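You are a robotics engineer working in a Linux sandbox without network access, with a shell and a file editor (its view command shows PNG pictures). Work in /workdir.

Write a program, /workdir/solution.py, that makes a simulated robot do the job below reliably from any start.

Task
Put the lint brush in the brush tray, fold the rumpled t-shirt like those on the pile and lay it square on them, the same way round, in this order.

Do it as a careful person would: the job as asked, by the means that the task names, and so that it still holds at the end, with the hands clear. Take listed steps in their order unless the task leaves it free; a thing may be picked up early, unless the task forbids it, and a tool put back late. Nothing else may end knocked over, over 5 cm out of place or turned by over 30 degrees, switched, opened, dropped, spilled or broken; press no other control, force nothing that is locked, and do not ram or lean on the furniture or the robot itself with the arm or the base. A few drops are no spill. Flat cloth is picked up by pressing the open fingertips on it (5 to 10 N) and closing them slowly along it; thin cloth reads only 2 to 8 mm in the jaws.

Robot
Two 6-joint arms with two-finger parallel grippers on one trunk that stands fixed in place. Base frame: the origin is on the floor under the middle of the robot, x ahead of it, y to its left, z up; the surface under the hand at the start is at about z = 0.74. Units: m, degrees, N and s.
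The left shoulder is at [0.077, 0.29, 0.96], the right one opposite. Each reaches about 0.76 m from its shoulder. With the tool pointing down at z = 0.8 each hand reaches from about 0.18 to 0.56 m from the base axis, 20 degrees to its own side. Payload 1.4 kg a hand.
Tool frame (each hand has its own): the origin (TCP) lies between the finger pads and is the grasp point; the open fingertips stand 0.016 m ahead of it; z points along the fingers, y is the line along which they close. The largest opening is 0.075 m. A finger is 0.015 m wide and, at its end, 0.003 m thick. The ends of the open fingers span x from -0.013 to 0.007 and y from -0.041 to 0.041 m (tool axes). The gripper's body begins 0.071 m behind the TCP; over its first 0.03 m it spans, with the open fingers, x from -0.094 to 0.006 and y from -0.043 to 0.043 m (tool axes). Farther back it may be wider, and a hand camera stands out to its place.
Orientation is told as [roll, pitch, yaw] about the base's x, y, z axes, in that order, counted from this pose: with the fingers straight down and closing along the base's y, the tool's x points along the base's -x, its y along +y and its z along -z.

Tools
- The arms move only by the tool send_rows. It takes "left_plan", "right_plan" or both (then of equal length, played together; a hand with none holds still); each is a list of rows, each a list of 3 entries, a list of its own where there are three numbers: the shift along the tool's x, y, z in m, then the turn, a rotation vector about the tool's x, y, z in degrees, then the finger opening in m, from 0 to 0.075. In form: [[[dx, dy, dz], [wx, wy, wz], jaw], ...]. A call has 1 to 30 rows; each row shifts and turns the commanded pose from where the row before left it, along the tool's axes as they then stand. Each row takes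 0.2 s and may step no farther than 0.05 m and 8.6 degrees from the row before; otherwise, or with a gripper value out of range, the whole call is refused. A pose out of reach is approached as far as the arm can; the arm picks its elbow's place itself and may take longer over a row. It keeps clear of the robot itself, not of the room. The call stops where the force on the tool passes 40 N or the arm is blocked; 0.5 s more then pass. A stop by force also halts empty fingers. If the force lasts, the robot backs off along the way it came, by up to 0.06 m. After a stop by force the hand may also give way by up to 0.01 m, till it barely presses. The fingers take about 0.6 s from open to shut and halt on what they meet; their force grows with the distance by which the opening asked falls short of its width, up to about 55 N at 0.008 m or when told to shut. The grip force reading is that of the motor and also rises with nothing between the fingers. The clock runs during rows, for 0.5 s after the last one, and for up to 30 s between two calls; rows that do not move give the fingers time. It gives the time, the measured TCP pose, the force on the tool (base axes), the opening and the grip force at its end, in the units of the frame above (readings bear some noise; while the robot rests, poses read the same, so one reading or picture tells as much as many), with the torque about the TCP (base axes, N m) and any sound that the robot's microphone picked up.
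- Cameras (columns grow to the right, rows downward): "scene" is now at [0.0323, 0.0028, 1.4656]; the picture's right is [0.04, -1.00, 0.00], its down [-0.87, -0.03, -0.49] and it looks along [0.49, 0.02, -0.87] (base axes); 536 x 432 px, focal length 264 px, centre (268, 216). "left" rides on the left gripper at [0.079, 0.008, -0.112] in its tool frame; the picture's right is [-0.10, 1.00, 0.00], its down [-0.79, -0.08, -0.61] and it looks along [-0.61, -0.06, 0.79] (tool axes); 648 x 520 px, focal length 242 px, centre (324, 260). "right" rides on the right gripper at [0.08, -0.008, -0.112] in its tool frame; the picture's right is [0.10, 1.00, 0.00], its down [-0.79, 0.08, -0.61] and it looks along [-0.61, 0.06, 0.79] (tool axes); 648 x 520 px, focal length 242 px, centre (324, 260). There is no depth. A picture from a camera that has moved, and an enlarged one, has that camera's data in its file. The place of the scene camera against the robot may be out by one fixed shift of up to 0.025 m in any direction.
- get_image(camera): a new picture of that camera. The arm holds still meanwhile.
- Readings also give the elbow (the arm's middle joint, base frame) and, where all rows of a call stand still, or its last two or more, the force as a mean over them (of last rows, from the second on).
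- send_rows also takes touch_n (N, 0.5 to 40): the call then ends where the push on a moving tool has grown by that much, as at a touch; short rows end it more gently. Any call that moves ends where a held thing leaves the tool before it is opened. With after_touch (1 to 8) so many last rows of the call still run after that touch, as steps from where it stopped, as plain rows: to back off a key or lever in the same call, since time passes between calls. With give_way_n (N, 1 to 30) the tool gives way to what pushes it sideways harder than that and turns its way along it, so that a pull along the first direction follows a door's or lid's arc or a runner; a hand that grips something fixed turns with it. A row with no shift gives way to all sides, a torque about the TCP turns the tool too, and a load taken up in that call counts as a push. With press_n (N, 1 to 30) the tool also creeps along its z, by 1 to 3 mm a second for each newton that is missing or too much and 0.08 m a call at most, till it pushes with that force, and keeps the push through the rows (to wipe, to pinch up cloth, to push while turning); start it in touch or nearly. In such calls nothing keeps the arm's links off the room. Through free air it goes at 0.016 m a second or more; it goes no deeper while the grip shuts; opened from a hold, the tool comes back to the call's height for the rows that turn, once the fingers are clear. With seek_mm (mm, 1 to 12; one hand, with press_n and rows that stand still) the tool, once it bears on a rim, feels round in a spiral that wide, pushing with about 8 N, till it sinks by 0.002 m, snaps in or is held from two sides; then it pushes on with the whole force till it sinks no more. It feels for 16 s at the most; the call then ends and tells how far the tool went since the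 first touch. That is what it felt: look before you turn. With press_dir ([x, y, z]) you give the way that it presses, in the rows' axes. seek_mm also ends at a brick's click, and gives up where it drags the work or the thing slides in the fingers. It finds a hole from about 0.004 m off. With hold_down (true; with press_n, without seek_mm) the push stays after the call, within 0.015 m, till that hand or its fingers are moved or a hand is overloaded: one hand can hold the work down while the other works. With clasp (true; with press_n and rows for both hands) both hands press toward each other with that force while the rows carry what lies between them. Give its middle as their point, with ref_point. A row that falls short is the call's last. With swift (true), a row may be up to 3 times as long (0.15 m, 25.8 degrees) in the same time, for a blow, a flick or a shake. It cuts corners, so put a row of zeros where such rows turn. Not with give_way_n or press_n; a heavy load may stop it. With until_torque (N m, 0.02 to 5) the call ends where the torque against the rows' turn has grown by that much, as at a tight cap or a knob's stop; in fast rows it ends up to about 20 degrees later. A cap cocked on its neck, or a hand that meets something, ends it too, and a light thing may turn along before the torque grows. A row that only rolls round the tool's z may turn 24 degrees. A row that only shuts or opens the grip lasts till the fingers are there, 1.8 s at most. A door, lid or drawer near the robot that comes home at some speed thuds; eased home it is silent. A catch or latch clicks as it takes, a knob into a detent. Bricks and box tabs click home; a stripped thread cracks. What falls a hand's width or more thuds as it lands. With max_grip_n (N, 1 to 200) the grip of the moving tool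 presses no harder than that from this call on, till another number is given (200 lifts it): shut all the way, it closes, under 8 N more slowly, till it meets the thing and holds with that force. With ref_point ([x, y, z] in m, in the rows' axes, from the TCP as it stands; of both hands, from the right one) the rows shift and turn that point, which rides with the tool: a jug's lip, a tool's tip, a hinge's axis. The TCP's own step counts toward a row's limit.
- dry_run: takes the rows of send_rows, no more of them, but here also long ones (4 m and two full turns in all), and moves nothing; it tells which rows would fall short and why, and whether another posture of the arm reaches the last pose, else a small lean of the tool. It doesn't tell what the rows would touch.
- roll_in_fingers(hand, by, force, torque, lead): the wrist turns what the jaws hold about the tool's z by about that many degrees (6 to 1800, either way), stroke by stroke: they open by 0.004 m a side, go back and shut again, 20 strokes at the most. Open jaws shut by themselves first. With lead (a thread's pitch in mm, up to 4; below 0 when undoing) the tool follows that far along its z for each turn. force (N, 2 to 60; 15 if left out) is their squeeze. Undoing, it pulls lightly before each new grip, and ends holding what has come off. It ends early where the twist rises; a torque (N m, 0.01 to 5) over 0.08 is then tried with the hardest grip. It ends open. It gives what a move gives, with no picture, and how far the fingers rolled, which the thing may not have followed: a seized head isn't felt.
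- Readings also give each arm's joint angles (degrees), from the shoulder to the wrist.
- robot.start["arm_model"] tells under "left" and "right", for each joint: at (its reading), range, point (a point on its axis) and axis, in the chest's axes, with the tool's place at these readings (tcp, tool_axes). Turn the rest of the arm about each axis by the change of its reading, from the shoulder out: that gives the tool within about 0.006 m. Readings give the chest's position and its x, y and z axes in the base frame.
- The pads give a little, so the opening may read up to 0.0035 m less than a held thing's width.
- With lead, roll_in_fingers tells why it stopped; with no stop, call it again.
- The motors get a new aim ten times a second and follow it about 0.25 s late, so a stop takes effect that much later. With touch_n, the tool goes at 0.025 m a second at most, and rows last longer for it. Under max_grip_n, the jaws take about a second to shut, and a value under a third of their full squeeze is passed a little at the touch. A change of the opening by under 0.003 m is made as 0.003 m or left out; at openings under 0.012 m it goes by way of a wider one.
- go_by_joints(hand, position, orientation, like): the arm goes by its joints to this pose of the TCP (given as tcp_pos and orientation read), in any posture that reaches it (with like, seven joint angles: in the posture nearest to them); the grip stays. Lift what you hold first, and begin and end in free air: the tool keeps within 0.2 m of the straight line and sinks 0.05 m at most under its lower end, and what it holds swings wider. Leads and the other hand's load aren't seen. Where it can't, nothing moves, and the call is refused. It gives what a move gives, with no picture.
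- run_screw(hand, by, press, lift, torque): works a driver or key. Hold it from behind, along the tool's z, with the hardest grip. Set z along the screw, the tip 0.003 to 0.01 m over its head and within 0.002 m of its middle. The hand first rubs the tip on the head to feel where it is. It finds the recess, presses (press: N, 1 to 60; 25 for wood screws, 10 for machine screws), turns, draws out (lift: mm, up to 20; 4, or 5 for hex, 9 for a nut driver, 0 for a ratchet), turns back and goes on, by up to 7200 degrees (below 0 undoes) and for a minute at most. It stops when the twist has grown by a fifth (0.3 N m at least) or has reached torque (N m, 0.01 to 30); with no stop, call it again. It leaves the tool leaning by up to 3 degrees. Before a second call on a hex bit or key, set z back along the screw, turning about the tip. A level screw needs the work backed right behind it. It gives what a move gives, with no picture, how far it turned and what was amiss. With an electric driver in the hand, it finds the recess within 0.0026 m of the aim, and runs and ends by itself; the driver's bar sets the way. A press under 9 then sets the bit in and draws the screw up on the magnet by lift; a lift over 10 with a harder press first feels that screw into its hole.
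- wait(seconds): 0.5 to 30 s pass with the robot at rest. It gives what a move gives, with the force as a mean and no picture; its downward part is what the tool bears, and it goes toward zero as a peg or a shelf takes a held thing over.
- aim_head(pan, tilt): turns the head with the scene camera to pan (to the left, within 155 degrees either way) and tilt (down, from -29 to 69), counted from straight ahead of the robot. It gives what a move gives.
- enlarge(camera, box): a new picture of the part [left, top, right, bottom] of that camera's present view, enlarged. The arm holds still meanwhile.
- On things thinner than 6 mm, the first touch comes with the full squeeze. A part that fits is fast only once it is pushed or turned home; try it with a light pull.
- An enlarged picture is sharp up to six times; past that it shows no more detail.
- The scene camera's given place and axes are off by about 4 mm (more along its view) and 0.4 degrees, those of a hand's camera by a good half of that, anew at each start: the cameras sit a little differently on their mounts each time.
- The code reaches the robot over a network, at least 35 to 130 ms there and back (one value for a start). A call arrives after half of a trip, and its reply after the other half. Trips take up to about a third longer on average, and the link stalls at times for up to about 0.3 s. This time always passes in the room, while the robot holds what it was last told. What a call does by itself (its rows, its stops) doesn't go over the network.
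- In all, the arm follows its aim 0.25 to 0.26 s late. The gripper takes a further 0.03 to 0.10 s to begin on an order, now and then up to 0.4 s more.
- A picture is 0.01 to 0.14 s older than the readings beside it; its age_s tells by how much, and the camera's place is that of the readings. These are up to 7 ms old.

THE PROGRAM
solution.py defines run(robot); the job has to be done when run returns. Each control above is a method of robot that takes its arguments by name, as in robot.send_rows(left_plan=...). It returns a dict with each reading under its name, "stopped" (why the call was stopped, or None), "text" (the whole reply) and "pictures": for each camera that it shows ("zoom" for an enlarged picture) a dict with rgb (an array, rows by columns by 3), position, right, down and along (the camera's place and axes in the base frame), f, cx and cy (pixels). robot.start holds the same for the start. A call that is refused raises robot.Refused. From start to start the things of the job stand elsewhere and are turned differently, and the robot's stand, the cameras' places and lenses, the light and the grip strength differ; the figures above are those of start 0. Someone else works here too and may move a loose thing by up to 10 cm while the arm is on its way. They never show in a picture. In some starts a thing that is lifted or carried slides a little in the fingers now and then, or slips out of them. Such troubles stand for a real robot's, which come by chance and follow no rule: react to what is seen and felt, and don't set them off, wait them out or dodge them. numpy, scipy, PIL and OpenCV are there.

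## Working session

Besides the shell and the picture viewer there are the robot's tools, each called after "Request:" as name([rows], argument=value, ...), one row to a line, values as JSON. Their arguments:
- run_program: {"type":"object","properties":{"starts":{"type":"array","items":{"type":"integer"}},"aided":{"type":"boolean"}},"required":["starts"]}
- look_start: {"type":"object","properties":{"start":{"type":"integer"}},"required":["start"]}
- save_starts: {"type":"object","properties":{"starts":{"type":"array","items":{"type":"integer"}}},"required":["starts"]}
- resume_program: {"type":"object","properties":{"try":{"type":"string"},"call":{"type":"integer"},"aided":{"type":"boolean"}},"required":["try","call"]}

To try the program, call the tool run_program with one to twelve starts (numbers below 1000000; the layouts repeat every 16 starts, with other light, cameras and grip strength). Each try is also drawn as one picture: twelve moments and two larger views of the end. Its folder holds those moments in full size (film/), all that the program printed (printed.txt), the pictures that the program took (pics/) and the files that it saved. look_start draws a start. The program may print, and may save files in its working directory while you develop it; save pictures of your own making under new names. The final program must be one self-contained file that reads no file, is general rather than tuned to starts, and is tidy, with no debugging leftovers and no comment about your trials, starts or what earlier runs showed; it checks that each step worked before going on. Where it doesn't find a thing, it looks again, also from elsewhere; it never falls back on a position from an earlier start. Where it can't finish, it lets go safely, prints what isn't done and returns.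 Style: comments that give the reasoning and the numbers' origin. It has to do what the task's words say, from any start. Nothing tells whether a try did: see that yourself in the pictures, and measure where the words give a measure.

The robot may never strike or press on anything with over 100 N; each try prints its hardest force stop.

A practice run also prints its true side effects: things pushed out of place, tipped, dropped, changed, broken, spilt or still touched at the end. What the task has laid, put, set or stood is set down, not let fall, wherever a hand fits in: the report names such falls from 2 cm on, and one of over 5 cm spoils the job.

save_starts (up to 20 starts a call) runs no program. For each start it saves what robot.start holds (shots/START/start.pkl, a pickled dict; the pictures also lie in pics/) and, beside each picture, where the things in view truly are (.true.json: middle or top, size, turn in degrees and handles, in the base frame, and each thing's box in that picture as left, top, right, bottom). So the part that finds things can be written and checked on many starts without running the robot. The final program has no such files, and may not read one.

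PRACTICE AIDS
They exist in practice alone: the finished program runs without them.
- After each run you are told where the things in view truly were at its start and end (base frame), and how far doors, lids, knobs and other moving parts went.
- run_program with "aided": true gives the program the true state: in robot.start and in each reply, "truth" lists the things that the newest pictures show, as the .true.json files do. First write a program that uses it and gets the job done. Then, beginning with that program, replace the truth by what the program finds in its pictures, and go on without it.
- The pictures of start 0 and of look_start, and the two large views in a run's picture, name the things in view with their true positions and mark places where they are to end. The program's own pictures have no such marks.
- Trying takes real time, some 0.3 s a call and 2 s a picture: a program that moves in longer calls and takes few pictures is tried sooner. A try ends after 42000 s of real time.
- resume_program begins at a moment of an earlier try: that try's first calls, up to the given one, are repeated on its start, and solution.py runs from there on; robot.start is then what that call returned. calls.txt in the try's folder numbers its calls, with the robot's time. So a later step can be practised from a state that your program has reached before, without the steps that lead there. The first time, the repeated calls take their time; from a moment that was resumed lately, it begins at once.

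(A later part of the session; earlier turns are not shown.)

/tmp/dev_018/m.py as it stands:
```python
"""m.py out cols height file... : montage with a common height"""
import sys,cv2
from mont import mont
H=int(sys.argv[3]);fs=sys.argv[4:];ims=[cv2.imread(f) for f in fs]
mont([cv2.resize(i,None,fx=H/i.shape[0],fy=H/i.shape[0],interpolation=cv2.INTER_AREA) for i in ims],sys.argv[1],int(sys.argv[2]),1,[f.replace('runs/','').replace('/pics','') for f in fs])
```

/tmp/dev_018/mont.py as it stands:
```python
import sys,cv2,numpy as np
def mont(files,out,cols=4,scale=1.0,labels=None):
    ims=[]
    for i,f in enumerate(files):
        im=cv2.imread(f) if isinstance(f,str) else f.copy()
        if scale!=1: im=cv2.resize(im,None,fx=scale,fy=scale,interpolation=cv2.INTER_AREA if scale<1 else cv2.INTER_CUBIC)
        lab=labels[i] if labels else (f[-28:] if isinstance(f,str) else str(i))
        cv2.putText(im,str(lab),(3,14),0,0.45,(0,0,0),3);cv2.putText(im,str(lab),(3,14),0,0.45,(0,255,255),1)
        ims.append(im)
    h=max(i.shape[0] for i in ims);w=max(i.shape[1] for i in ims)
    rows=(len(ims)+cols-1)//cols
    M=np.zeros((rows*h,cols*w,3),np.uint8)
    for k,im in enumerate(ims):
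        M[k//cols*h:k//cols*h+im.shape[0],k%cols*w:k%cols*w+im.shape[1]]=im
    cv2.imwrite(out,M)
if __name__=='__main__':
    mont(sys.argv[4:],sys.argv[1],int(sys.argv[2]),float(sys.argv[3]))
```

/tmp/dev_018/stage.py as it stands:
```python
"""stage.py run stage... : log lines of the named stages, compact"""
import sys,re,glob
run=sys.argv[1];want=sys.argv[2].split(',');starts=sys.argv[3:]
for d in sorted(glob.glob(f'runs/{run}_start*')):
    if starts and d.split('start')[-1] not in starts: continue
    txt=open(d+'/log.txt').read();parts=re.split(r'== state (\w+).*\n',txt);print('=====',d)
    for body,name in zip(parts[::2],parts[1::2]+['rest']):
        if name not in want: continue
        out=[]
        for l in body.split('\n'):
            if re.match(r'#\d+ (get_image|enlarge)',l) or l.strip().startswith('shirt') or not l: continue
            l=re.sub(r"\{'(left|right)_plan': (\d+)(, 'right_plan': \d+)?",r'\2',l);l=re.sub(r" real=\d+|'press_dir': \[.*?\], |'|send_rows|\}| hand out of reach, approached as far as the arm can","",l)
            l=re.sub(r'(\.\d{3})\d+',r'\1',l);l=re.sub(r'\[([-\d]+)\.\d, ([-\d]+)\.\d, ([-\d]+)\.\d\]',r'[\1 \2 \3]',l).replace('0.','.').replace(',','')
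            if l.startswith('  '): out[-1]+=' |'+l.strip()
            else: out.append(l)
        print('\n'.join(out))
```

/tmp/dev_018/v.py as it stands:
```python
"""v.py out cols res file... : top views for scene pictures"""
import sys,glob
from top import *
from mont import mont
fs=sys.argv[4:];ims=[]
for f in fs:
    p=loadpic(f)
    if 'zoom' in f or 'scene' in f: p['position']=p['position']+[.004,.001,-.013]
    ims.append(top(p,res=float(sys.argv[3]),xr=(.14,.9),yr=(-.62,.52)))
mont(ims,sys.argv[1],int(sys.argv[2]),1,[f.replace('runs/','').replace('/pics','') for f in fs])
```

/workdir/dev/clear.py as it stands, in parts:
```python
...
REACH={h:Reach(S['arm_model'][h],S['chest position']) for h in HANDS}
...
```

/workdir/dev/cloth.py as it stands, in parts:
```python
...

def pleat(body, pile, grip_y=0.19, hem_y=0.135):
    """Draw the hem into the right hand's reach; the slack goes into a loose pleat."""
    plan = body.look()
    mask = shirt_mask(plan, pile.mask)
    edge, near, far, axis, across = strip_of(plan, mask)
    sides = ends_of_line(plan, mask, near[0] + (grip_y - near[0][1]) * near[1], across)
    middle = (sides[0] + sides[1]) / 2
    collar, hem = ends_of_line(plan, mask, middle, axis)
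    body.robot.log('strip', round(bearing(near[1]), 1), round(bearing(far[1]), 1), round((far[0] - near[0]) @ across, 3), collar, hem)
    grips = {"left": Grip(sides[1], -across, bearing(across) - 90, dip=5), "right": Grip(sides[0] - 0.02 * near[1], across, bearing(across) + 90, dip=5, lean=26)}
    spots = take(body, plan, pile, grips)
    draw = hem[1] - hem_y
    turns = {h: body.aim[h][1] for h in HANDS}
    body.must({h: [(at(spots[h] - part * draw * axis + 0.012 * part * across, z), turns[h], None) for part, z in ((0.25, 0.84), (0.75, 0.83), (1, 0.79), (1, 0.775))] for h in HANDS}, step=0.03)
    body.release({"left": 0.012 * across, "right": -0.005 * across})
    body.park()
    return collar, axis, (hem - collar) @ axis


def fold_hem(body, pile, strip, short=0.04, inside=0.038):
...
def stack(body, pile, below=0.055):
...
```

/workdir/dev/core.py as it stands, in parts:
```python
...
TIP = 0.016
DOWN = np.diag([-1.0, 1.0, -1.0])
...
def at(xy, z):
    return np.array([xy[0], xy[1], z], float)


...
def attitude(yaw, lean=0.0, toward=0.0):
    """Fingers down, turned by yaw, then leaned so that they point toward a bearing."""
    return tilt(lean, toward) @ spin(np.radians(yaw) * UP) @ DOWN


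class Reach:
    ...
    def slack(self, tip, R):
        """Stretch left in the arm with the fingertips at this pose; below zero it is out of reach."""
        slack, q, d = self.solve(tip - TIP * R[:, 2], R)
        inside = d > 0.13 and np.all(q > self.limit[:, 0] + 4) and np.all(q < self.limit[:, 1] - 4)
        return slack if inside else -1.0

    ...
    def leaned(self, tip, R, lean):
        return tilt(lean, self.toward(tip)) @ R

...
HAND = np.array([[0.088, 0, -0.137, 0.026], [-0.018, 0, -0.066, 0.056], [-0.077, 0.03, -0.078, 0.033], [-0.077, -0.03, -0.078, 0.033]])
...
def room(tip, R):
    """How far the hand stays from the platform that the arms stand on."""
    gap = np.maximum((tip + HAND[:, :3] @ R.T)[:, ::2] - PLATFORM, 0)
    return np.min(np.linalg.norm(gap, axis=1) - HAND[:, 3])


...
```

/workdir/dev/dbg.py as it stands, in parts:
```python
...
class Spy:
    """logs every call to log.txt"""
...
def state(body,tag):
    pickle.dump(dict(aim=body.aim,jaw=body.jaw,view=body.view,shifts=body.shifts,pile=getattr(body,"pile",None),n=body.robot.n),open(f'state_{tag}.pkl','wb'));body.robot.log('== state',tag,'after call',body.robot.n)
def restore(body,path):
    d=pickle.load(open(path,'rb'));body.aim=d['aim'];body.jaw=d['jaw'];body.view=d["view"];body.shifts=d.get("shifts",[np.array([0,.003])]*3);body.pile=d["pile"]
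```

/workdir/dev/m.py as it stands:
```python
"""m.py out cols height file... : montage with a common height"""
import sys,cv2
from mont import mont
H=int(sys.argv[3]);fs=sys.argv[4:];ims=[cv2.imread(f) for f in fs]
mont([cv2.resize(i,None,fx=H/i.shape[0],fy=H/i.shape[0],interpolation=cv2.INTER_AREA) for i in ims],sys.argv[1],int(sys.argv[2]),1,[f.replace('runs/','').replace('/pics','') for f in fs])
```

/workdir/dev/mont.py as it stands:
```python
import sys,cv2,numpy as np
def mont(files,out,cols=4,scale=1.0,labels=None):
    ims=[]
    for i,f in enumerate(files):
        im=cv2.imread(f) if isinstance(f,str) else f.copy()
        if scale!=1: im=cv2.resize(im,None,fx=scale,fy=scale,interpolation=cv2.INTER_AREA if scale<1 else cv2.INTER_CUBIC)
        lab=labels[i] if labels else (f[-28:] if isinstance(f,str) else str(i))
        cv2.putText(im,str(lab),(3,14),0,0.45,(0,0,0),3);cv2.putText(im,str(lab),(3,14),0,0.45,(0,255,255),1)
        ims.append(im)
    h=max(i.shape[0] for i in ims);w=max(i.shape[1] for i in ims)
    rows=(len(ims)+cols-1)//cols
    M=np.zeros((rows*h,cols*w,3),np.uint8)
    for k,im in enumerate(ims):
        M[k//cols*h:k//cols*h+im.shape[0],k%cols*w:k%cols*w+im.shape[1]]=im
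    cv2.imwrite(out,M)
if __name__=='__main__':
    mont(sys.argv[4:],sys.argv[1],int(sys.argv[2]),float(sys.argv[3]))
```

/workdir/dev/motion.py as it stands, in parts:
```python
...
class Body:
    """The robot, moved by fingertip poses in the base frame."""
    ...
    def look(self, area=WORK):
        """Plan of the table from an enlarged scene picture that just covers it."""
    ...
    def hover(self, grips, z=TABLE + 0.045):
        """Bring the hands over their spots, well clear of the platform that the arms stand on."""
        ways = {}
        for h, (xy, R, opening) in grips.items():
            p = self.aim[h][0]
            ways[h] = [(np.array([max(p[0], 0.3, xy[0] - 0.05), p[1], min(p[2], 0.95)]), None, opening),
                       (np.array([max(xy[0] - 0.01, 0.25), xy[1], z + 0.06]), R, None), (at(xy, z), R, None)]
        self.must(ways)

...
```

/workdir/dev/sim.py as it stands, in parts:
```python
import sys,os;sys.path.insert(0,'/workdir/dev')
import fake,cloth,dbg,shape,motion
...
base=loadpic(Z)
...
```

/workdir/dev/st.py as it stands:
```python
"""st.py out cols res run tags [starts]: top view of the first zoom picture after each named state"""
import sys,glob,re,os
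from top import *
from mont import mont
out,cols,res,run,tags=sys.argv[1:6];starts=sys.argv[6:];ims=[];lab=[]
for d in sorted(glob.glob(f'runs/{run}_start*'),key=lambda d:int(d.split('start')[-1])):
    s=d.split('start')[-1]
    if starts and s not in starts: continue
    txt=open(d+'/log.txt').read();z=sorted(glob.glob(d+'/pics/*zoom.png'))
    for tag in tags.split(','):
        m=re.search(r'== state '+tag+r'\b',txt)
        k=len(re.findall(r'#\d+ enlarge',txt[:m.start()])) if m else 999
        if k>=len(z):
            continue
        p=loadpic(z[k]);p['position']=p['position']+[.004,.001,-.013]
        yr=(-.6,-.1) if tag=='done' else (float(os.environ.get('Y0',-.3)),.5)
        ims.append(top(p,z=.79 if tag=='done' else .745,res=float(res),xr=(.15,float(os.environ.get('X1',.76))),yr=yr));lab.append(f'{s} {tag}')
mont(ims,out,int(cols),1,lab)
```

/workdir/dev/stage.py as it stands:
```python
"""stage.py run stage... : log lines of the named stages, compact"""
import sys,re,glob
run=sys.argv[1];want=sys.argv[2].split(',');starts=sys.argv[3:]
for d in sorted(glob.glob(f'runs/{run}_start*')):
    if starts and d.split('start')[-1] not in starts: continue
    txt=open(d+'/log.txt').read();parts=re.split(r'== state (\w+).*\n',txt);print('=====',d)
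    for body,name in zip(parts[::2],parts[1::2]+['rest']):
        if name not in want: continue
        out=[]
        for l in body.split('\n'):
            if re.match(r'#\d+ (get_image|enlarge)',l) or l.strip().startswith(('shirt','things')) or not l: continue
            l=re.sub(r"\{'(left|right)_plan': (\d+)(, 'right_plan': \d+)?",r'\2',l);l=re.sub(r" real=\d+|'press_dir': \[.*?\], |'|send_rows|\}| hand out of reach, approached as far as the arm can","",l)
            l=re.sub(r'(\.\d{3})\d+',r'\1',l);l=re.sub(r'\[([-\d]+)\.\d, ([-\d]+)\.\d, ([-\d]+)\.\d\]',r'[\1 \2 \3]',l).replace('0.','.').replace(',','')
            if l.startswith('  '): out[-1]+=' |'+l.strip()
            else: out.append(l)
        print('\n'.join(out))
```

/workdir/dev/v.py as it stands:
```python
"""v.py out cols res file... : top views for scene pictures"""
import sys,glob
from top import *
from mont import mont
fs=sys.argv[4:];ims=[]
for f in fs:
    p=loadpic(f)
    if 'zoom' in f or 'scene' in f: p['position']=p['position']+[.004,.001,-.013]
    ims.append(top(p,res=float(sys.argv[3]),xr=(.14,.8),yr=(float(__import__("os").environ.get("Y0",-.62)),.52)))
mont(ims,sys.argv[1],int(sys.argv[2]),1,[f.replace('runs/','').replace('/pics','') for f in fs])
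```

```bash
cd /workdir; python3 - <<'E'
s=open('dev/cloth.py').read()
s=s.replace('grip_y=0.19, hem_y=0.135','grip_y=0.24, hem_y=0.135').replace('sides[0] - 0.02 * near[1]','sides[0] - 0.06 * near[1]')
open('dev/cloth.py','w').write(s)
E
python3 dev/sim.py | sed -n '/pleat/,/hem/p'
cat > solution.py <<'E'
import sys;sys.path.insert(0,'/workdir/dev')
from cloth import *
import dbg,traceback
def run(robot):
    robot=dbg.Spy(robot);b=Body(robot);dbg.restore(b,'/workdir/runs/020_start4/state_strip.pkl');pile=b.pile
    try:
        s=pleat(b,pile);dbg.state(b,'pleat');print(s)
        fold_hem(b,pile,s);dbg.state(b,'packet')
        stack(b,pile,below=.052);dbg.state(b,'done')
    except Exception as e: print(repr(e),traceback.format_exc().split('\n')[-6:-3]);return
    b.look();b.look((.16,.62,-.6,-.2))
E
```

```text
-- pleat from call 51
CLOSE call 51 0.013 right platform 24 [[0.49, 0.24, 0.8], [0.22, 0.17, 0.8]]
CLOSE call 52 0.007 right platform 0 [[0.49, 0.24, 0.78], [0.22, 0.16, 0.78]]
CLOSE call 53 0.007 right platform 0 [[0.49, 0.24, 0.77], [0.22, 0.16, 0.77]]
CLOSE call 54 0.007 right platform 0 [[0.49, 0.24, 0.76], [0.22, 0.16, 0.75]]
CLOSE call 55 0.007 right platform 0 [[0.49, 0.24, 0.79], [0.22, 0.16, 0.79]]
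-- hem from call 59
```

Request:
resume_program(try="020_start4", call=108, aided=true)

```text
start 4: the program ran to its end; ended at 206 s after 2 calls; force stops 0; side effects: none; picture: runs/028_start4/film.png
truly, at the start (base frame, m): lint brush middle [0.328, 0.245, 0.752], turned -20.0 degrees; cleanroom t-shirt middle [0.451, -0.041, 0.754], its own corners (two of the hem, then the upper outer ends) [[0.212, 0.164, 0.742], [0.201, -0.19, 0.764], [0.577, -0.237, 0.743], [0.594, 0.231, 0.747]], the middle of its top edge [0.597, -0.049, 0.77], 44% lying open; folded cleanroom t-shirt middle [0.367, -0.396, 0.769], turned -89.0 degrees; folded cleanroom t-shirt middle [0.385, -0.403, 0.749], turned -91.0 degrees
truly, at the end (base frame, m): lint brush middle [0.744, -0.353, 0.756], turned -102.0 degrees; brush tray top [0.733, -0.345, 0.744], turned -102.0 degrees; cleanroom t-shirt middle [0.361, 0.078, 0.747], its own corners (two of the hem, then the upper outer ends) [[0.291, 0.432, 0.75], [0.448, 0.43, 0.757], [0.349, -0.092, 0.766], [0.41, -0.102, 0.746]], the middle of its top edge [0.368, -0.221, 0.742], 55% lying open
Trouble('a pose was out of reach') ['    self.must(ways)', '    ~~~~~~~~~^^^^^^', '  File "/workdir/dev/motion.py", line 89, in must']
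```

```bash
cd /workdir; grep -v "shirt\|things" runs/028_start4/log.txt | cut -c1-600
```

```text
#1 enlarge {'camera': 'scene', 'box': [95, 133, 479, 320]} t=None real=1
strip 91.8 88.5 0.29 [ 0.36879355 -0.22264894] [0.36696762 0.43834854]
#2 send_rows {'left_plan': 25, 'right_plan': 25} t=205.9 real=5 !!right hand out of reach, approached as far as the arm can: row 23 (row 23: the arm would meet the other arm; short by 0.018 m and 4.0 degrees)
      l [0.4966, 0.2418, 0.8825] [-4.5, -0.5, -89.1] F [-13.0, 4.5, -1.8] w 0.0519 g 0.0
      r [0.2512, 0.1591, 0.8792] [-5.5, -26.3, 88.4] F [-2.3, -6.9, -0.4] w 0.0522 g 0.1
```

```bash
cd /workdir; python3 - <<'E'
s=open('dev/motion.py').read()
s=s.replace('''(np.array([max(xy[0] - 0.01, 0.25), xy[1], z + 0.06]), R, None), (at(xy, z), R, None)]''','''(np.array([max(xy[0] - 0.01, 0.25), xy[1] + 0.13 * (self.reach[h].base[1] - xy[1]), z + 0.05]), R, None), (at(xy, z), R, None)]''')
open('dev/motion.py','w').write(s)
s=open('dev/cloth.py').read()
s=s.replace('sides[0] - 0.06 * near[1]','sides[0] - 0.07 * near[1]')
s=s.replace('((0.25, 0.84), (0.75, 0.83), (1, 0.79), (1, 0.775))','((0.15, 0.815), (0.4, 0.84), (0.75, 0.83), (1, 0.79), (1, 0.775))')
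open('dev/cloth.py','w').write(s)
E
python3 dev/sim.py | sed -n '/pleat/,/hem/p'
```

```text
-- pleat from call 51
CLOSE call 51 0.013 right platform 24 [[0.49, 0.24, 0.8], [0.22, 0.16, 0.8]]
CLOSE call 52 0.007 right platform 0 [[0.49, 0.24, 0.78], [0.22, 0.15, 0.78]]
CLOSE call 53 0.007 right platform 0 [[0.49, 0.24, 0.77], [0.22, 0.15, 0.77]]
CLOSE call 54 0.007 right platform 0 [[0.49, 0.24, 0.76], [0.22, 0.15, 0.75]]
CLOSE call 55 0.007 right platform 0 [[0.49, 0.24, 0.79], [0.22, 0.15, 0.79]]
-- hem from call 59
```

Request:
resume_program(try="020_start4", call=108, aided=true)

```text
start 4: the program ran to its end; ended at 276 s after 35 calls; force stops 0; side effects: none; picture: runs/029_start4/film.png
truly, at the start (base frame, m): lint brush middle [0.328, 0.245, 0.752], turned -20.0 degrees; cleanroom t-shirt middle [0.451, -0.041, 0.754], its own corners (two of the hem, then the upper outer ends) [[0.212, 0.164, 0.742], [0.201, -0.19, 0.764], [0.577, -0.237, 0.743], [0.594, 0.231, 0.747]], the middle of its top edge [0.597, -0.049, 0.77], 44% lying open; folded cleanroom t-shirt middle [0.367, -0.396, 0.769], turned -89.0 degrees; folded cleanroom t-shirt middle [0.385, -0.403, 0.749], turned -91.0 degrees
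truly, at the end (base frame, m): lint brush middle [0.744, -0.353, 0.756], turned -102.0 degrees; brush tray top [0.733, -0.345, 0.744], turned -102.0 degrees; cleanroom t-shirt middle [0.356, -0.064, 0.756], its own corners (two of the hem, then the upper outer ends) [[0.303, -0.218, 0.751], [0.438, -0.208, 0.769], [0.335, -0.105, 0.754], [0.399, -0.103, 0.745]], the middle of its top edge [0.365, -0.225, 0.742], 26% lying open; folded cleanroom t-shirt middle [0.367, -0.396, 0.769], turned -89.0 degrees; folded cleanroom t-shirt middle [0.385, -0.403, 0.749], turned -91.0 degrees
(array([ 0.36951141, -0.22270777]), array([-0.0023641 ,  0.99999721]), np.float64(0.6610000000000005))
Trouble('a pose was out of reach') ['    self.must(ways)', '    ~~~~~~~~~^^^^^^', '  File "/workdir/dev/motion.py", line 89, in must']
```

```bash
cd /workdir; python3 dev/stage.py 029 pleat,packet,rest; ls runs/029_start4/pics; Y0=-.32 python3 dev/v.py view/a.png 3 0.0016 runs/029_start4/pics/*zoom.png
```

```text
===== runs/029_start4
strip 91.8 88.5 .29 [ .369 -.222] [.367 .438]
#2  25 t=206.3 |l [.510 .242 .826] [-4 -0 -89] F [3 0 1] w .051 g .0 |r [.228 .162 .814] [-5 -25 92] F [-2 -10 0] w .052 g .1
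sight left [.507 .241] [-.005  .006] .015
sight right [.232 .17 ] [-.012 -.001] .006
#5  2 t=207.4 !!right: row 2 (row 2: the arm would meet the robots body; short by .014 m and .0 degrees) |l [.506 .243 .780] [-4 -0 -89] F [0 -0 1] w .051 g .1 |r [.224 .160 .796] [-5 -26 92] F [0 -0 2] w .052 g .1
#6  1 t=208.1 !!right: row 1 (row 1: the arm would meet the robots body; short by .017 m and .0 degrees) |r [.224 .160 .796] [-5 -26 92] F [1 0 2] w .052 g .1
#7  2 t=208.9 !!right: row 1 (row 1: the arm would meet the robots body; short by .011 m and .0 degrees) |l [.506 .244 .768] [-4 -0 -89] F [0 0 2] w .051 g .1 |r [.224 .160 .795] [-5 -26 93] F [0 0 1] w .052 g .0
#8  10 press_n: 6 max_grip_n: 35 t=217.6 |l [.499 .249 .756] [-5 0 -89] F [1 -2 9] w .004 g 31.5 |r [.228 .177 .770] [-7 -28 93] F [-1 -3 9] w .003 g 3.3
#9  2 t=218.5 |l [.496 .251 .787] [-6 0 -89] F [3 -1 -4] w .004 g 3.4 |r [.223 .161 .802] [-5 -24 92] F [0 -0 -2] w .003 g 3.1
#10  14 t=221.9 |l [.504 -.056 .805] [14 -15 -92] F [3 -3 2] w .004 g 29.9 |r [.232 -.144 .806] [-7 -26 93] F [-0 0 3] w .003 g 3.1
#11  8 t=228.8 |l [.501 -.044 .878] [18 -17 -93] F [9 -9 0] w .025 g .1 |r [.217 -.171 .886] [-5 -25 92] F [-1 1 -3] w .025 g .0
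#12  20 t=233.4 |l [.199 .328 1.037] [1 -14 -0] F [1 -0 2] w .074 g .0 |r [.174 -.486 1.017] [-0 -11 -50] F [2 -1 0] w .075 g .0
hem {left: array([.526 .122]) right: array([.236 .12 ]) {left: array([.487 .126]) right: array([.273  .122])
#14  18 t=237.8 |r [.276 .103 .817] [-3 1 0] F [-6 -11 -0] w .054 g .0
sight right [.274 .108] [-.01   .017] .013
#16  2 t=238.8 |r [.264 .125 .780] [-4 1 0] F [-4 -10 0] w .054 g .1
#17  2 t=239.7 |r [.266 .131 .764] [-2 0 0] F [1 1 5] w .054 g .2
#18  10 press_n: 6 max_grip_n: 35 t=243.5 |r [.264 .129 .762] [-3 1 0] F [2 3 9] w .003 g 31.0
#19  2 t=244.5 |r [.261 .123 .793] [-4 2 0] F [4 7 -2] w .003 g 3.9
#20  7 t=246.6 |r [.262 .114 .791] [39 -9 23] F [3 4 -2] w .003 g 31.3
#21  13 t=249.8 |l [.482 .119 .817] [-3 0 -10] F [-11 4 -1] w .054 g .2
sight left [.488 .113] [-.016  .01 ] .017
#23  2 t=25.9 |l [.471 .123 .771] [-3 1 -10] F [13 -4 -3] w .054 g .1
#24  1 t=251.7 |l [.469 .125 .773] [-2 1 -10] F [-2 0 -1] w .054 g .1
#25  1 t=252.4 |l [.474 .123 .781] [-3 0 -10] F [-2 1 -2] w .054 g .1
#26  2 t=253.4 |l [.480 .120 .773] [-3 -1 -10] F [0 -0 2] w .054 g .0
#27  10 press_n: 6 max_grip_n: 35 t=258.1 |l [.479 .116 .759] [-5 -0 -10] F [-0 0 7] w .004 g 29.1
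#28  2 t=259.0 |l [.471 .120 .791] [-3 1 -10] F [-3 1 -1] w .004 g 29.1
#29  9 t=261.4 |l [.465 .155 1.052] [-18 -30 -28] F [3 -2 0] w .004 g 29.3 |r [.260 .133 1.047] [38 -22 26] F [-1 -3 -4] w .003 g 3.6
#31  16 t=265.3 |l [.465 -.157 .795] [-28 -26 -25] F [-14 12 1] w .004 g 27.9 |r [.263 -.170 .797] [10 4 35] F [-0 1 2] w .003 g 3.4
#32  9 t=268.7 |l [.452 -.156 .867] [-30 -30 -24] F [8 -8 0] w .024 g .1 |r [.265 -.200 .881] [9 6 35] F [-0 0 -2] w .024 g .0
#33  15 t=272.3 |l [.200 .326 1.037] [1 -14 -0] F [1 -1 2] w .074 g .1 |r [.176 -.487 1.017] [-0 -11 -50] F [3 -2 2] w .075 g .1
packet 85.9 .316 .33 [ .207 -.142] [ .478 -.214]
#35  16 t=276.2 !!left: row 16 (row 16: the arm would meet the robots body; short by .019 m and 1.0 degrees) |l [.220 -.127 .833] [7 3 -89] F [-0 -1 0] w .055 g .0
133_zoom.json
133_zoom.png
135_left.json
135_left.png
136_right.json
136_right.png
147_zoom.json
147_zoom.png
150_right.json
150_right.png
157_left.json
157_left.png
166_scene.json
166_scene.png
170_zoom.json
170_zoom.png
```

View /workdir/view/a.png

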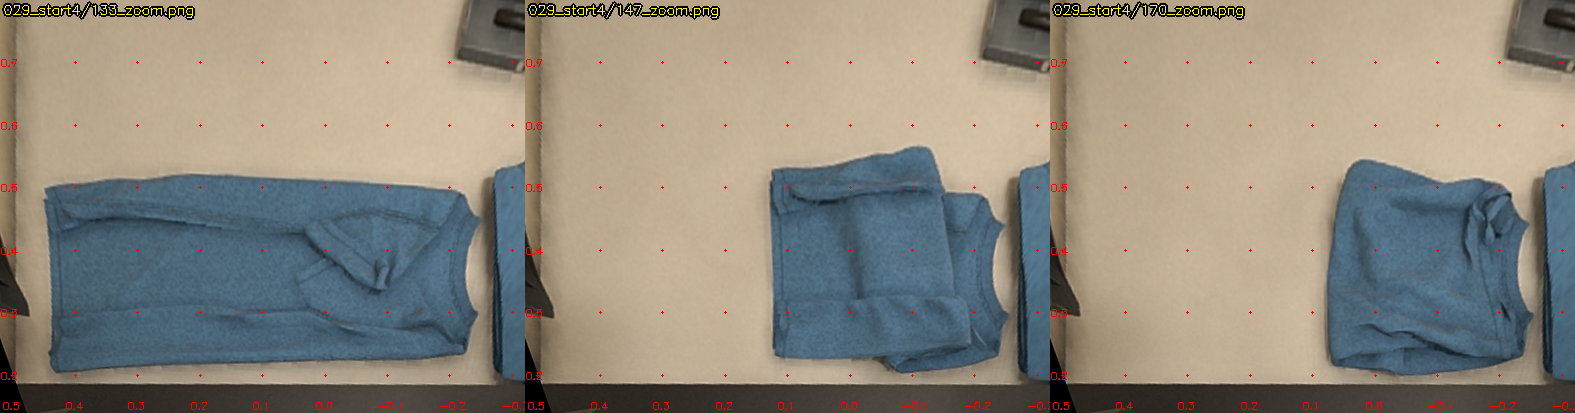

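View /workdir/runs/029_start4/film.png

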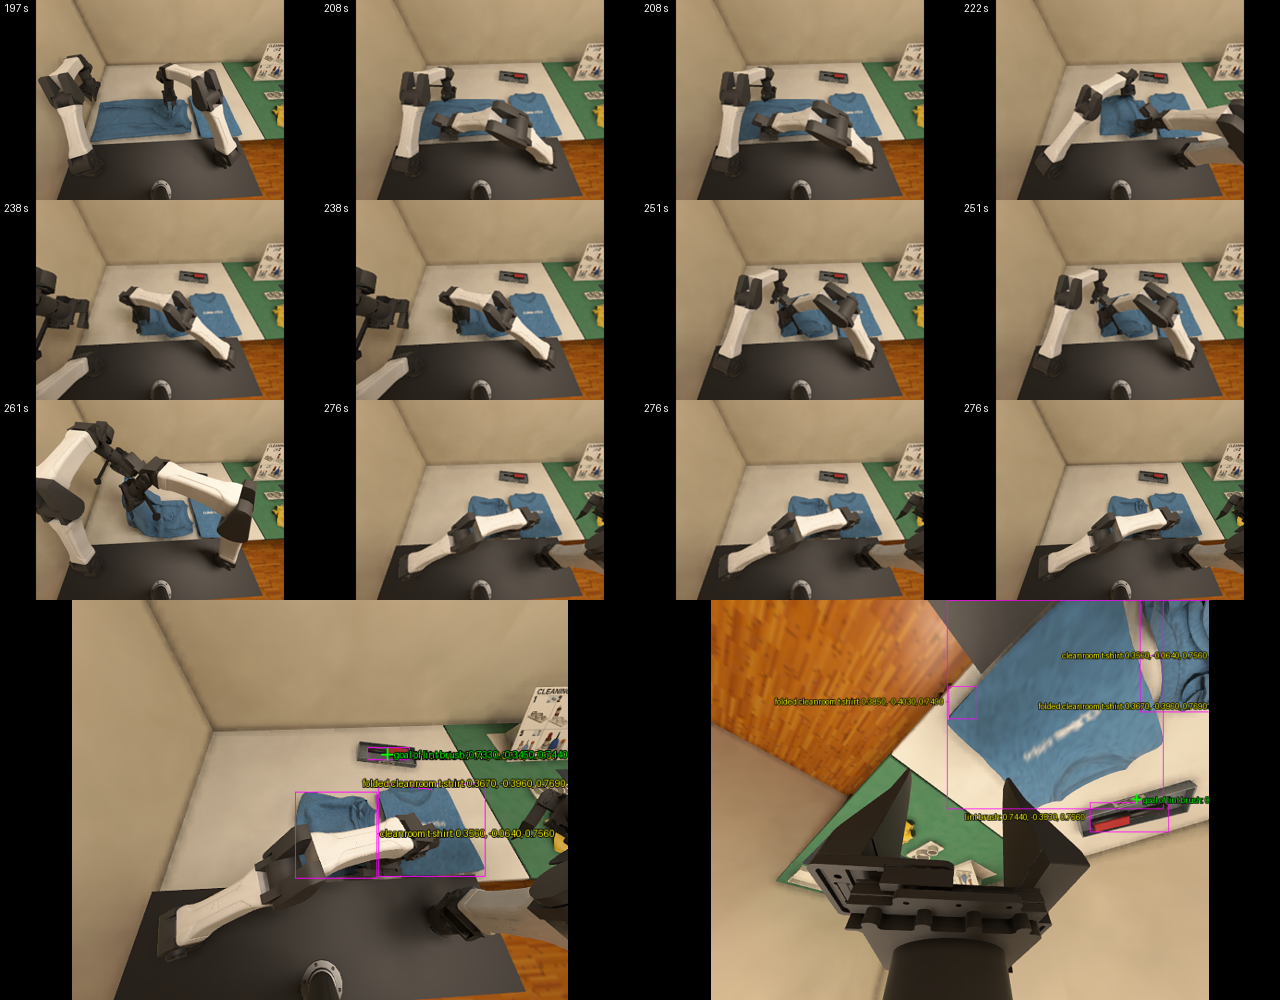

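```bash
cd /workdir; python3 - <<'E'
import cv2
im=cv2.imread('runs/029_start4/pics/166_scene.png')[60:330,120:420];cv2.imwrite('view/c1.png',cv2.resize(im,None,fx=2,fy=2,interpolation=cv2.INTER_CUBIC))
im=cv2.imread('runs/029_start4/pics/170_zoom.png');print(im.shape);h,w=im.shape[:2];cv2.imwrite('view/c2.png',im[int(h*.25):,int(w*.27):int(w*.7)])
im=cv2.imread('runs/029_start4/pics/147_zoom.png');cv2.imwrite('view/c3.png',im[int(h*.25):,int(w*.27):int(w*.7)])
E
python3 dev/m.py view/a.png 3 500 view/c3.png runs/029_start4/pics/150_right.png runs/029_start4/pics/157_left.png view/c1.png view/c2.png runs/029_start4/pics/135_left.png; grep shirt runs/029_start4/log.txt
```

```text
(432, 536, 3)
      shirt [[0.291, 0.432, 0.75], [0.448, 0.43, 0.757], [0.349, -0.092, 0.766], [0.41, -0.102, 0.746]] neck [0.368, -0.221, 0.742] open 0.55 top 0.776 {}
      shirt [[0.319, 0.115, 0.749], [0.481, 0.118, 0.755], [0.334, -0.109, 0.755], [0.398, -0.103, 0.745]] neck [0.365, -0.225, 0.742] open 0.32 top 0.794 {}
      shirt [[0.3, 0.138, 1.049], [0.448, 0.169, 1.043], [0.334, -0.105, 0.754], [0.399, -0.103, 0.746]] neck [0.365, -0.225, 0.742] open 0.32 top 1.054 {}
      shirt [[0.303, -0.218, 0.751], [0.438, -0.208, 0.769], [0.335, -0.105, 0.754], [0.399, -0.103, 0.745]] neck [0.365, -0.225, 0.742] open 0.26 top 0.8 {}
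```

View /workdir/view/a.png

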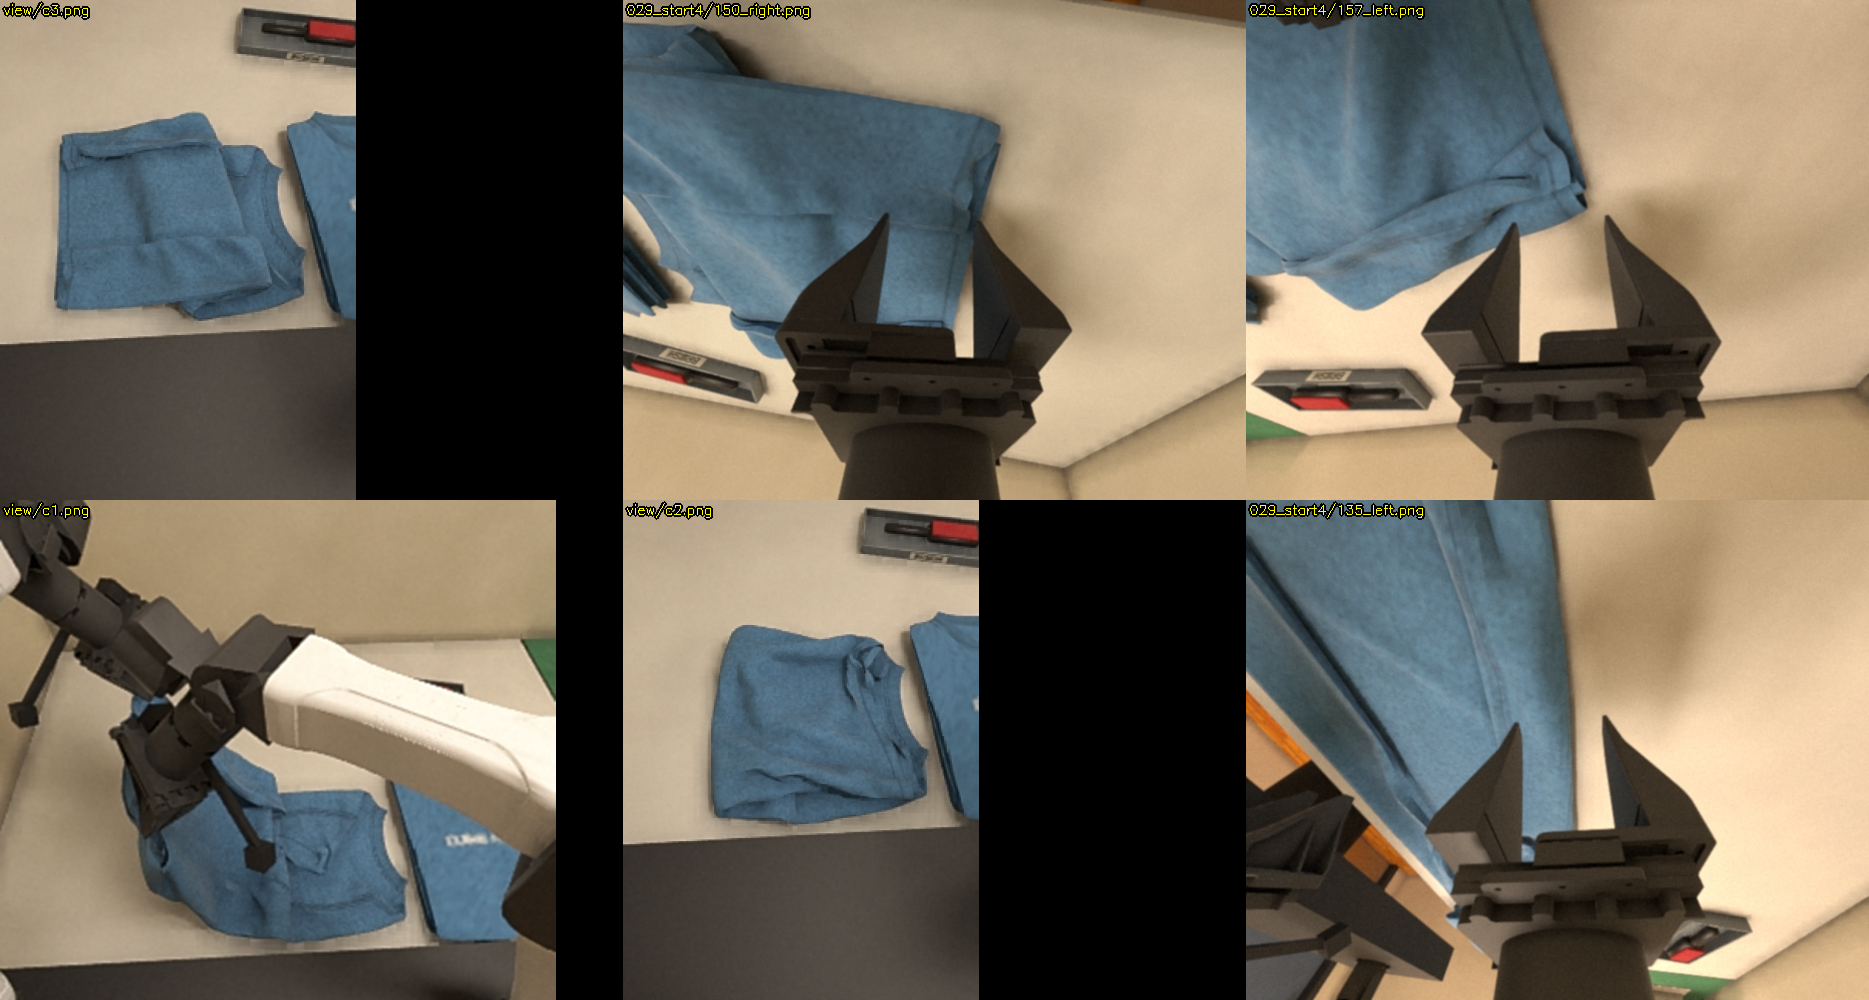

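```bash
cd /workdir/dev; grep -h -A2 "robot's body" ../runs/02*/log.txt | grep -v "^--" | cut -c1-260 | head -40; python3 - <<'E'
from clear import *
def P(p,o):
    R=Rotation.from_euler('xyz',o,degrees=True).as_matrix()@DOWN;return np.array(p)+TIP*R[:,2],R
for p,o in(([.224,.160,.796],[-5,-26,92]),([.220,-.127,.833],[7,3,-89])):
    t,R=P(p,o);print(room(t,R),(t+HAND[:,:3]@R.T).round(3))
r=REACH['left']
for xy in((.505,-.288),(.49,-.28),(.485,-.26)):
    print(xy,[(l,round(r.slack(at(xy,.795),r.leaned(at(xy,.795),attitude(-20),l)),3)) for l in range(40,81,8)])
E
```

```text
#119 send_rows {'left_plan': 2} t=209.1 real=1582 !!left hand out of reach, approached as far as the arm can: row 2 (row 2: the arm would meet the robot's body; short by 0.01 m and 0.0 degrees)
      l [0.2335, -0.2147, 0.7736] [-19.8, 2.8, -10.3] F [1.9, -0.7, 3.1] w 0.042 g 0.1
#120 send_rows {'left_plan': 10, 'press_n': 6, 'press_dir': [-0.048849769795613264, 0.3383335136912703, 0.9397574865380082], 'max_grip_n': 35} t=209.8 real=1590 !!left hand out of reach, approached as far as the arm can: row 1 (row 1: the arm would meet the ro
      l [0.2335, -0.2146, 0.7735] [-19.8, 2.8, -10.3] F [0.8, 0.2, 3.8] w 0.042 g 0.0
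#121 send_rows {'left_plan': 2} t=211.1 real=1604
#124 send_rows {'left_plan': 2} t=213.6 real=1522 !!left hand out of reach, approached as far as the arm can: row 2 (row 2: the arm would meet the robot's body; short by 0.009 m and 0.0 degrees)
      l [0.2326, -0.2113, 0.7737] [-12.5, -0.6, -14.9] F [3.1, -4.0, 3.5] w 0.042 g 0.0
#125 send_rows {'left_plan': 10, 'press_n': 6, 'press_dir': [0.010471784116245792, 0.21642774641674234, 0.976242476190415], 'max_grip_n': 35} t=214.4 real=1540 !!left hand out of reach, approached as far as the arm can: row 1 (row 1: the arm would meet the rob
      l [0.2325, -0.2114, 0.7736] [-12.5, -0.6, -14.9] F [4.8, -8.0, 5.3] w 0.042 g 0.1
#126 send_rows {'left_plan': 2} t=216.2 real=1557
#113 send_rows {'left_plan': 2} t=206.8 real=1658 !!left hand out of reach, approached as far as the arm can: row 2 (row 2: the arm would meet the robot's body; short by 0.012 m and 0.0 degrees)
      l [0.2494, -0.2182, 0.7737] [-18.7, -3.1, -11.2] F [0.4, -0.3, 2.6] w 0.0417 g 0.0
#114 send_rows {'left_plan': 10, 'press_n': 6, 'press_dir': [0.05407881298477529, 0.32014382808275027, 0.9458241968392859], 'max_grip_n': 35} t=207.6 real=1666 !!left hand out of reach, approached as far as the arm can: row 1 (row 1: the arm would meet the rob
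      l [0.2493, -0.2182, 0.7736] [-18.7, -3.1, -11.2] F [0.4, -1.5, 1.6] w 0.0417 g 0.3
#115 send_rows {'left_plan': 2} t=208.7 real=1678
#6 send_rows {'left_plan': 2} t=208.1 real=30 !!left hand out of reach, approached as far as the arm can: row 2 (row 2: the arm would meet the robot's body; short by 0.006 m and 0.0 degrees)
      l [0.2471, -0.2195, 0.7678] [-7.1, 3.1, 34.5] F [-1.7, 5.8, 6.1] w 0.0459 g 0.7
#7 send_rows {'left_plan': 10, 'press_n': 6, 'press_dir': [-0.05407881298477529, 0.12342060703185427, 0.9908798291145331], 'max_grip_n': 35} t=208.9 real=40 !!left hand out of reach, approached as far as the arm can: row 1 (row 1: the arm would meet the robot'
      l [0.2472, -0.2195, 0.7676] [-7.1, 3.1, 34.5] F [-1.1, 5.1, 4.4] w 0.0459 g 0.1
#8 send_rows {'left_plan': 2} t=210.4 real=54
#14 send_rows {'left_plan': 10, 'press_n': 8, 'press_dir': [-0.09504541866347596, 0.10083397862659026, 0.9903529053551653], 'max_grip_n': 35} t=216.9 real=112 !!left hand out of reach, approached as far as the arm can: row 7 (row 7: the arm would meet the robo
      l [0.2472, -0.2215, 0.765] [-5.4, 6.4, 34.5] F [0.2, 0.4, 8.7] w 0.0132 g 1.9
#15 send_rows {'left_plan': 2} t=218.0 real=128
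#22 send_rows {'left_plan': 10, 'press_n': 10, 'press_dir': [-0.09504541866347595, 0.1008339786265903, 0.9903529053551654], 'max_grip_n': 35} t=225.0 real=203 !!left hand out of reach, approached as far as the arm can: row 6 (row 6: the arm would meet the robo
      l [0.2498, -0.2244, 0.7657] [-5.9, 5.5, 34.5] F [-4.1, 8.6, 8.0] w 0.0237 g 2.5
#23 send_rows {'left_plan': 2} t=226.2 real=220
#4 send_rows {'left_plan': 3} t=206.1 real=7 !!left hand out of reach, approached as far as the arm can: row 3 (row 3: the arm would meet the robot's body; short by 0.01 m and 0.0 degrees)
      l [0.2195, -0.2186, 0.7879] [-0.2, -19.0, -74.4] F [-0.2, 1.0, 1.8] w 0.0468 g 0.0
#5 send_rows {'left_plan': 1} t=206.8 real=8 !!left hand out of reach, approached as far as the arm can: row 1 (row 1: the arm would meet the robot's body; short by 0.009 m and 0.0 degrees)
      l [0.2194, -0.2186, 0.7879] [-0.2, -18.9, -74.5] F [0.3, -0.3, 1.9] w 0.0468 g 0.0
#6 send_rows {'left_plan': 2} t=207.9 real=14
#5 send_rows {'left_plan': 2, 'right_plan': 2} t=207.4 real=11 !!right hand out of reach, approached as far as the arm can: row 2 (row 2: the arm would meet the robot's body; short by 0.014 m and 0.0 degrees)
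      l [0.5066, 0.2439, 0.7804] [-4.2, -0.6, -89.4] F [0.5, -0.1, 1.1] w 0.0519 g 0.1
      r [0.2247, 0.1603, 0.7963] [-5.8, -26.4, 92.9] F [0.9, -0.1, 2.4] w 0.0522 g 0.1
#6 send_rows {'right_plan': 1} t=208.1 real=17 !!right hand out of reach, approached as far as the arm can: row 1 (row 1: the arm would meet the robot's body; short by 0.017 m and 0.0 degrees)
      r [0.2246, 0.1602, 0.7962] [-5.8, -26.4, 92.9] F [1.4, 0.3, 2.6] w 0.0522 g 0.1
#7 send_rows {'left_plan': 2, 'right_plan': 2} t=208.9 real=25 !!right hand out of reach, approached as far as the arm can: row 1 (row 1: the arm would meet the robot's body; short by 0.011 m and 0.0 degrees)
      l [0.5069, 0.2447, 0.7685] [-4.2, -0.6, -89.3] F [0.5, 0.0, 2.3] w 0.0519 g 0.1
      r [0.2245, 0.1604, 0.7956] [-5.8, -26.5, 93.0] F [0.7, 0.3, 1.4] w 0.0522 g 0.0
#35 send_rows {'left_plan': 16} t=276.2 real=906 !!left hand out of reach, approached as far as the arm can: row 16 (row 16: the arm would meet the robot's body; short by 0.019 m and 1.0 degrees)
0.004515733406732718 [[0.218 0.028 0.866]
 [0.22  0.154 0.849]
 [0.187 0.202 0.883]
 [0.247 0.202 0.888]]
0.0031896844535840574 [[ 0.204 -0.046  0.958]
 [ 0.214 -0.148  0.882]
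 [ 0.244 -0.207  0.894]
 [ 0.184 -0.208  0.887]]
(0.505, -0.288) [(40, np.float64(-0.068)), (48, np.float64(-0.037)), (56, np.float64(-0.01)), (64, np.float64(0.012)), (72, np.float64(0.028)), (80, np.float64(0.037))]
(0.49, -0.28) [(40, np.float64(-0.052)), (48, np.float64(-0.021)), (56, np.float64(0.006)), (64, np.float64(0.028)), (72, np.float64(0.043)), (80, np.float64(0.052))]
(0.485, -0.26) [(40, np.float64(-0.034)), (48, np.float64(-0.003)), (56, np.float64(0.024)), (64, np.float64(0.046)), (72, np.float64(0.062)), (80, np.float64(0.071))]
```

```bash
cd /workdir; python3 dev/st.py view/a.png 4 0.0019 020 down,up,flat,strip; cat runs/020_start0/solution.py; grep -h "^span\|^turn\|^far" runs/020_start[014]/log.txt | cut -c1-200
```

```text
import sys;sys.path.insert(0,'/workdir/dev')
from cloth import *
import dbg,traceback
def run(robot):
    n=dbg.which(robot)%6;robot=dbg.Spy(robot);b=Body(robot);b.face_table();b.park()
    try:
        stow_brush(b);dbg.state(b,'brush')
        pile=Pile(b.look());b.pile=pile
        spread(b,pile,from_tip=[.18,.18,.16,.16,.19,.19][n],band_yaw=[-70,125][n%2]);dbg.state(b,'down')
        turn_over(b,pile);dbg.state(b,'up')
        turn_over(b,pile,line_yaws=[(0,0),(0,0),(0,0),(-20,-60),(-20,50),(0,20)][n]);dbg.state(b,'flat')
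        fold_far(b,pile);dbg.state(b,'strip')
        fold_over(b,pile);dbg.state(b,'packet')
        stack(b,pile);dbg.state(b,'done')
    except Exception as e: print(repr(e),traceback.format_exc().split('\n')[-6:-3]);return
    b.look();b.look((.16,.62,-.6,-.2))
span 0.57 0.024 0.01
span 0.59 0.024 0.022
turn area 0.2509 [ 0.442 -0.21 ] 0.011 0.182 0.641 1.635 [0.4986867  0.43284921] [ 0.516 -0.178]
span 0.561 0.01 -0.0
span 0.581 0.01 -0.0
span 0.601 0.01 -0.002
span 0.621 0.01 0.004
span 0.641 0.01 0.009
span 0.661 0.01 0.017
turn area 0.2412 [ 0.436 -0.228] 0.014 0.147 0.667 2.298 [0.48422826 0.44075974] [ 0.51 -0.19]
span 0.581 0.01 -0.001
span 0.601 0.01 -0.002
span 0.621 0.01 0.002
span 0.641 0.01 0.009
span 0.661 0.01 0.018
far [0.212 0.102] 89.6 collar [np.float64(0.049), np.float64(0.193)] corner [0.66  0.354] tip [ 0.592 -0.17 ] [ 0.576 -0.186]
span 0.57 0.01 0.003
span 0.59 0.01 0.008
span 0.61 0.01 0.013
span 0.63 0.01 0.026
turn area 0.2546 [ 0.38  -0.242] 0.013 0.186 0.658 -4.842 [0.51057618 0.41084596] [ 0.458 -0.22 ]
span 0.583 0.01 -0.0
span 0.603 0.01 -0.001
span 0.623 0.01 0.003
span 0.643 0.01 0.007
span 0.663 0.01 0.015
turn area 0.2545 [ 0.44  -0.228] 0.015 0.182 0.675 7.57 [0.42412925 0.46076713] [ 0.51  -0.186]
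span 0.57 0.01 0.004
span 0.59 0.01 0.011
span 0.61 0.01 0.019
turn area 0.2559 [ 0.378 -0.252] 0.015 0.196 0.669 -4.111 [0.52694843 0.40834732] [ 0.482 -0.22 ]
span 0.58 0.009 0.001
span 0.6 0.009 0.0
span 0.62 0.009 0.007
span 0.64 0.009 0.014
span 0.66 0.009 0.025
turn area 0.2816 [ 0.466 -0.236] 0.014 0.168 0.688 3.46 [0.49936196 0.45496064] [ 0.538 -0.192]
span 0.598 0.011 0.003
span 0.618 0.011 0.004
span 0.638 0.011 0.008
span 0.658 0.011 0.017
far [0.212 0.103] 89.8 collar [np.float64(0.065), np.float64(0.217)] corner [0.582 0.436] tip [ 0.712 -0.084] [ 0.68  -0.112]
```

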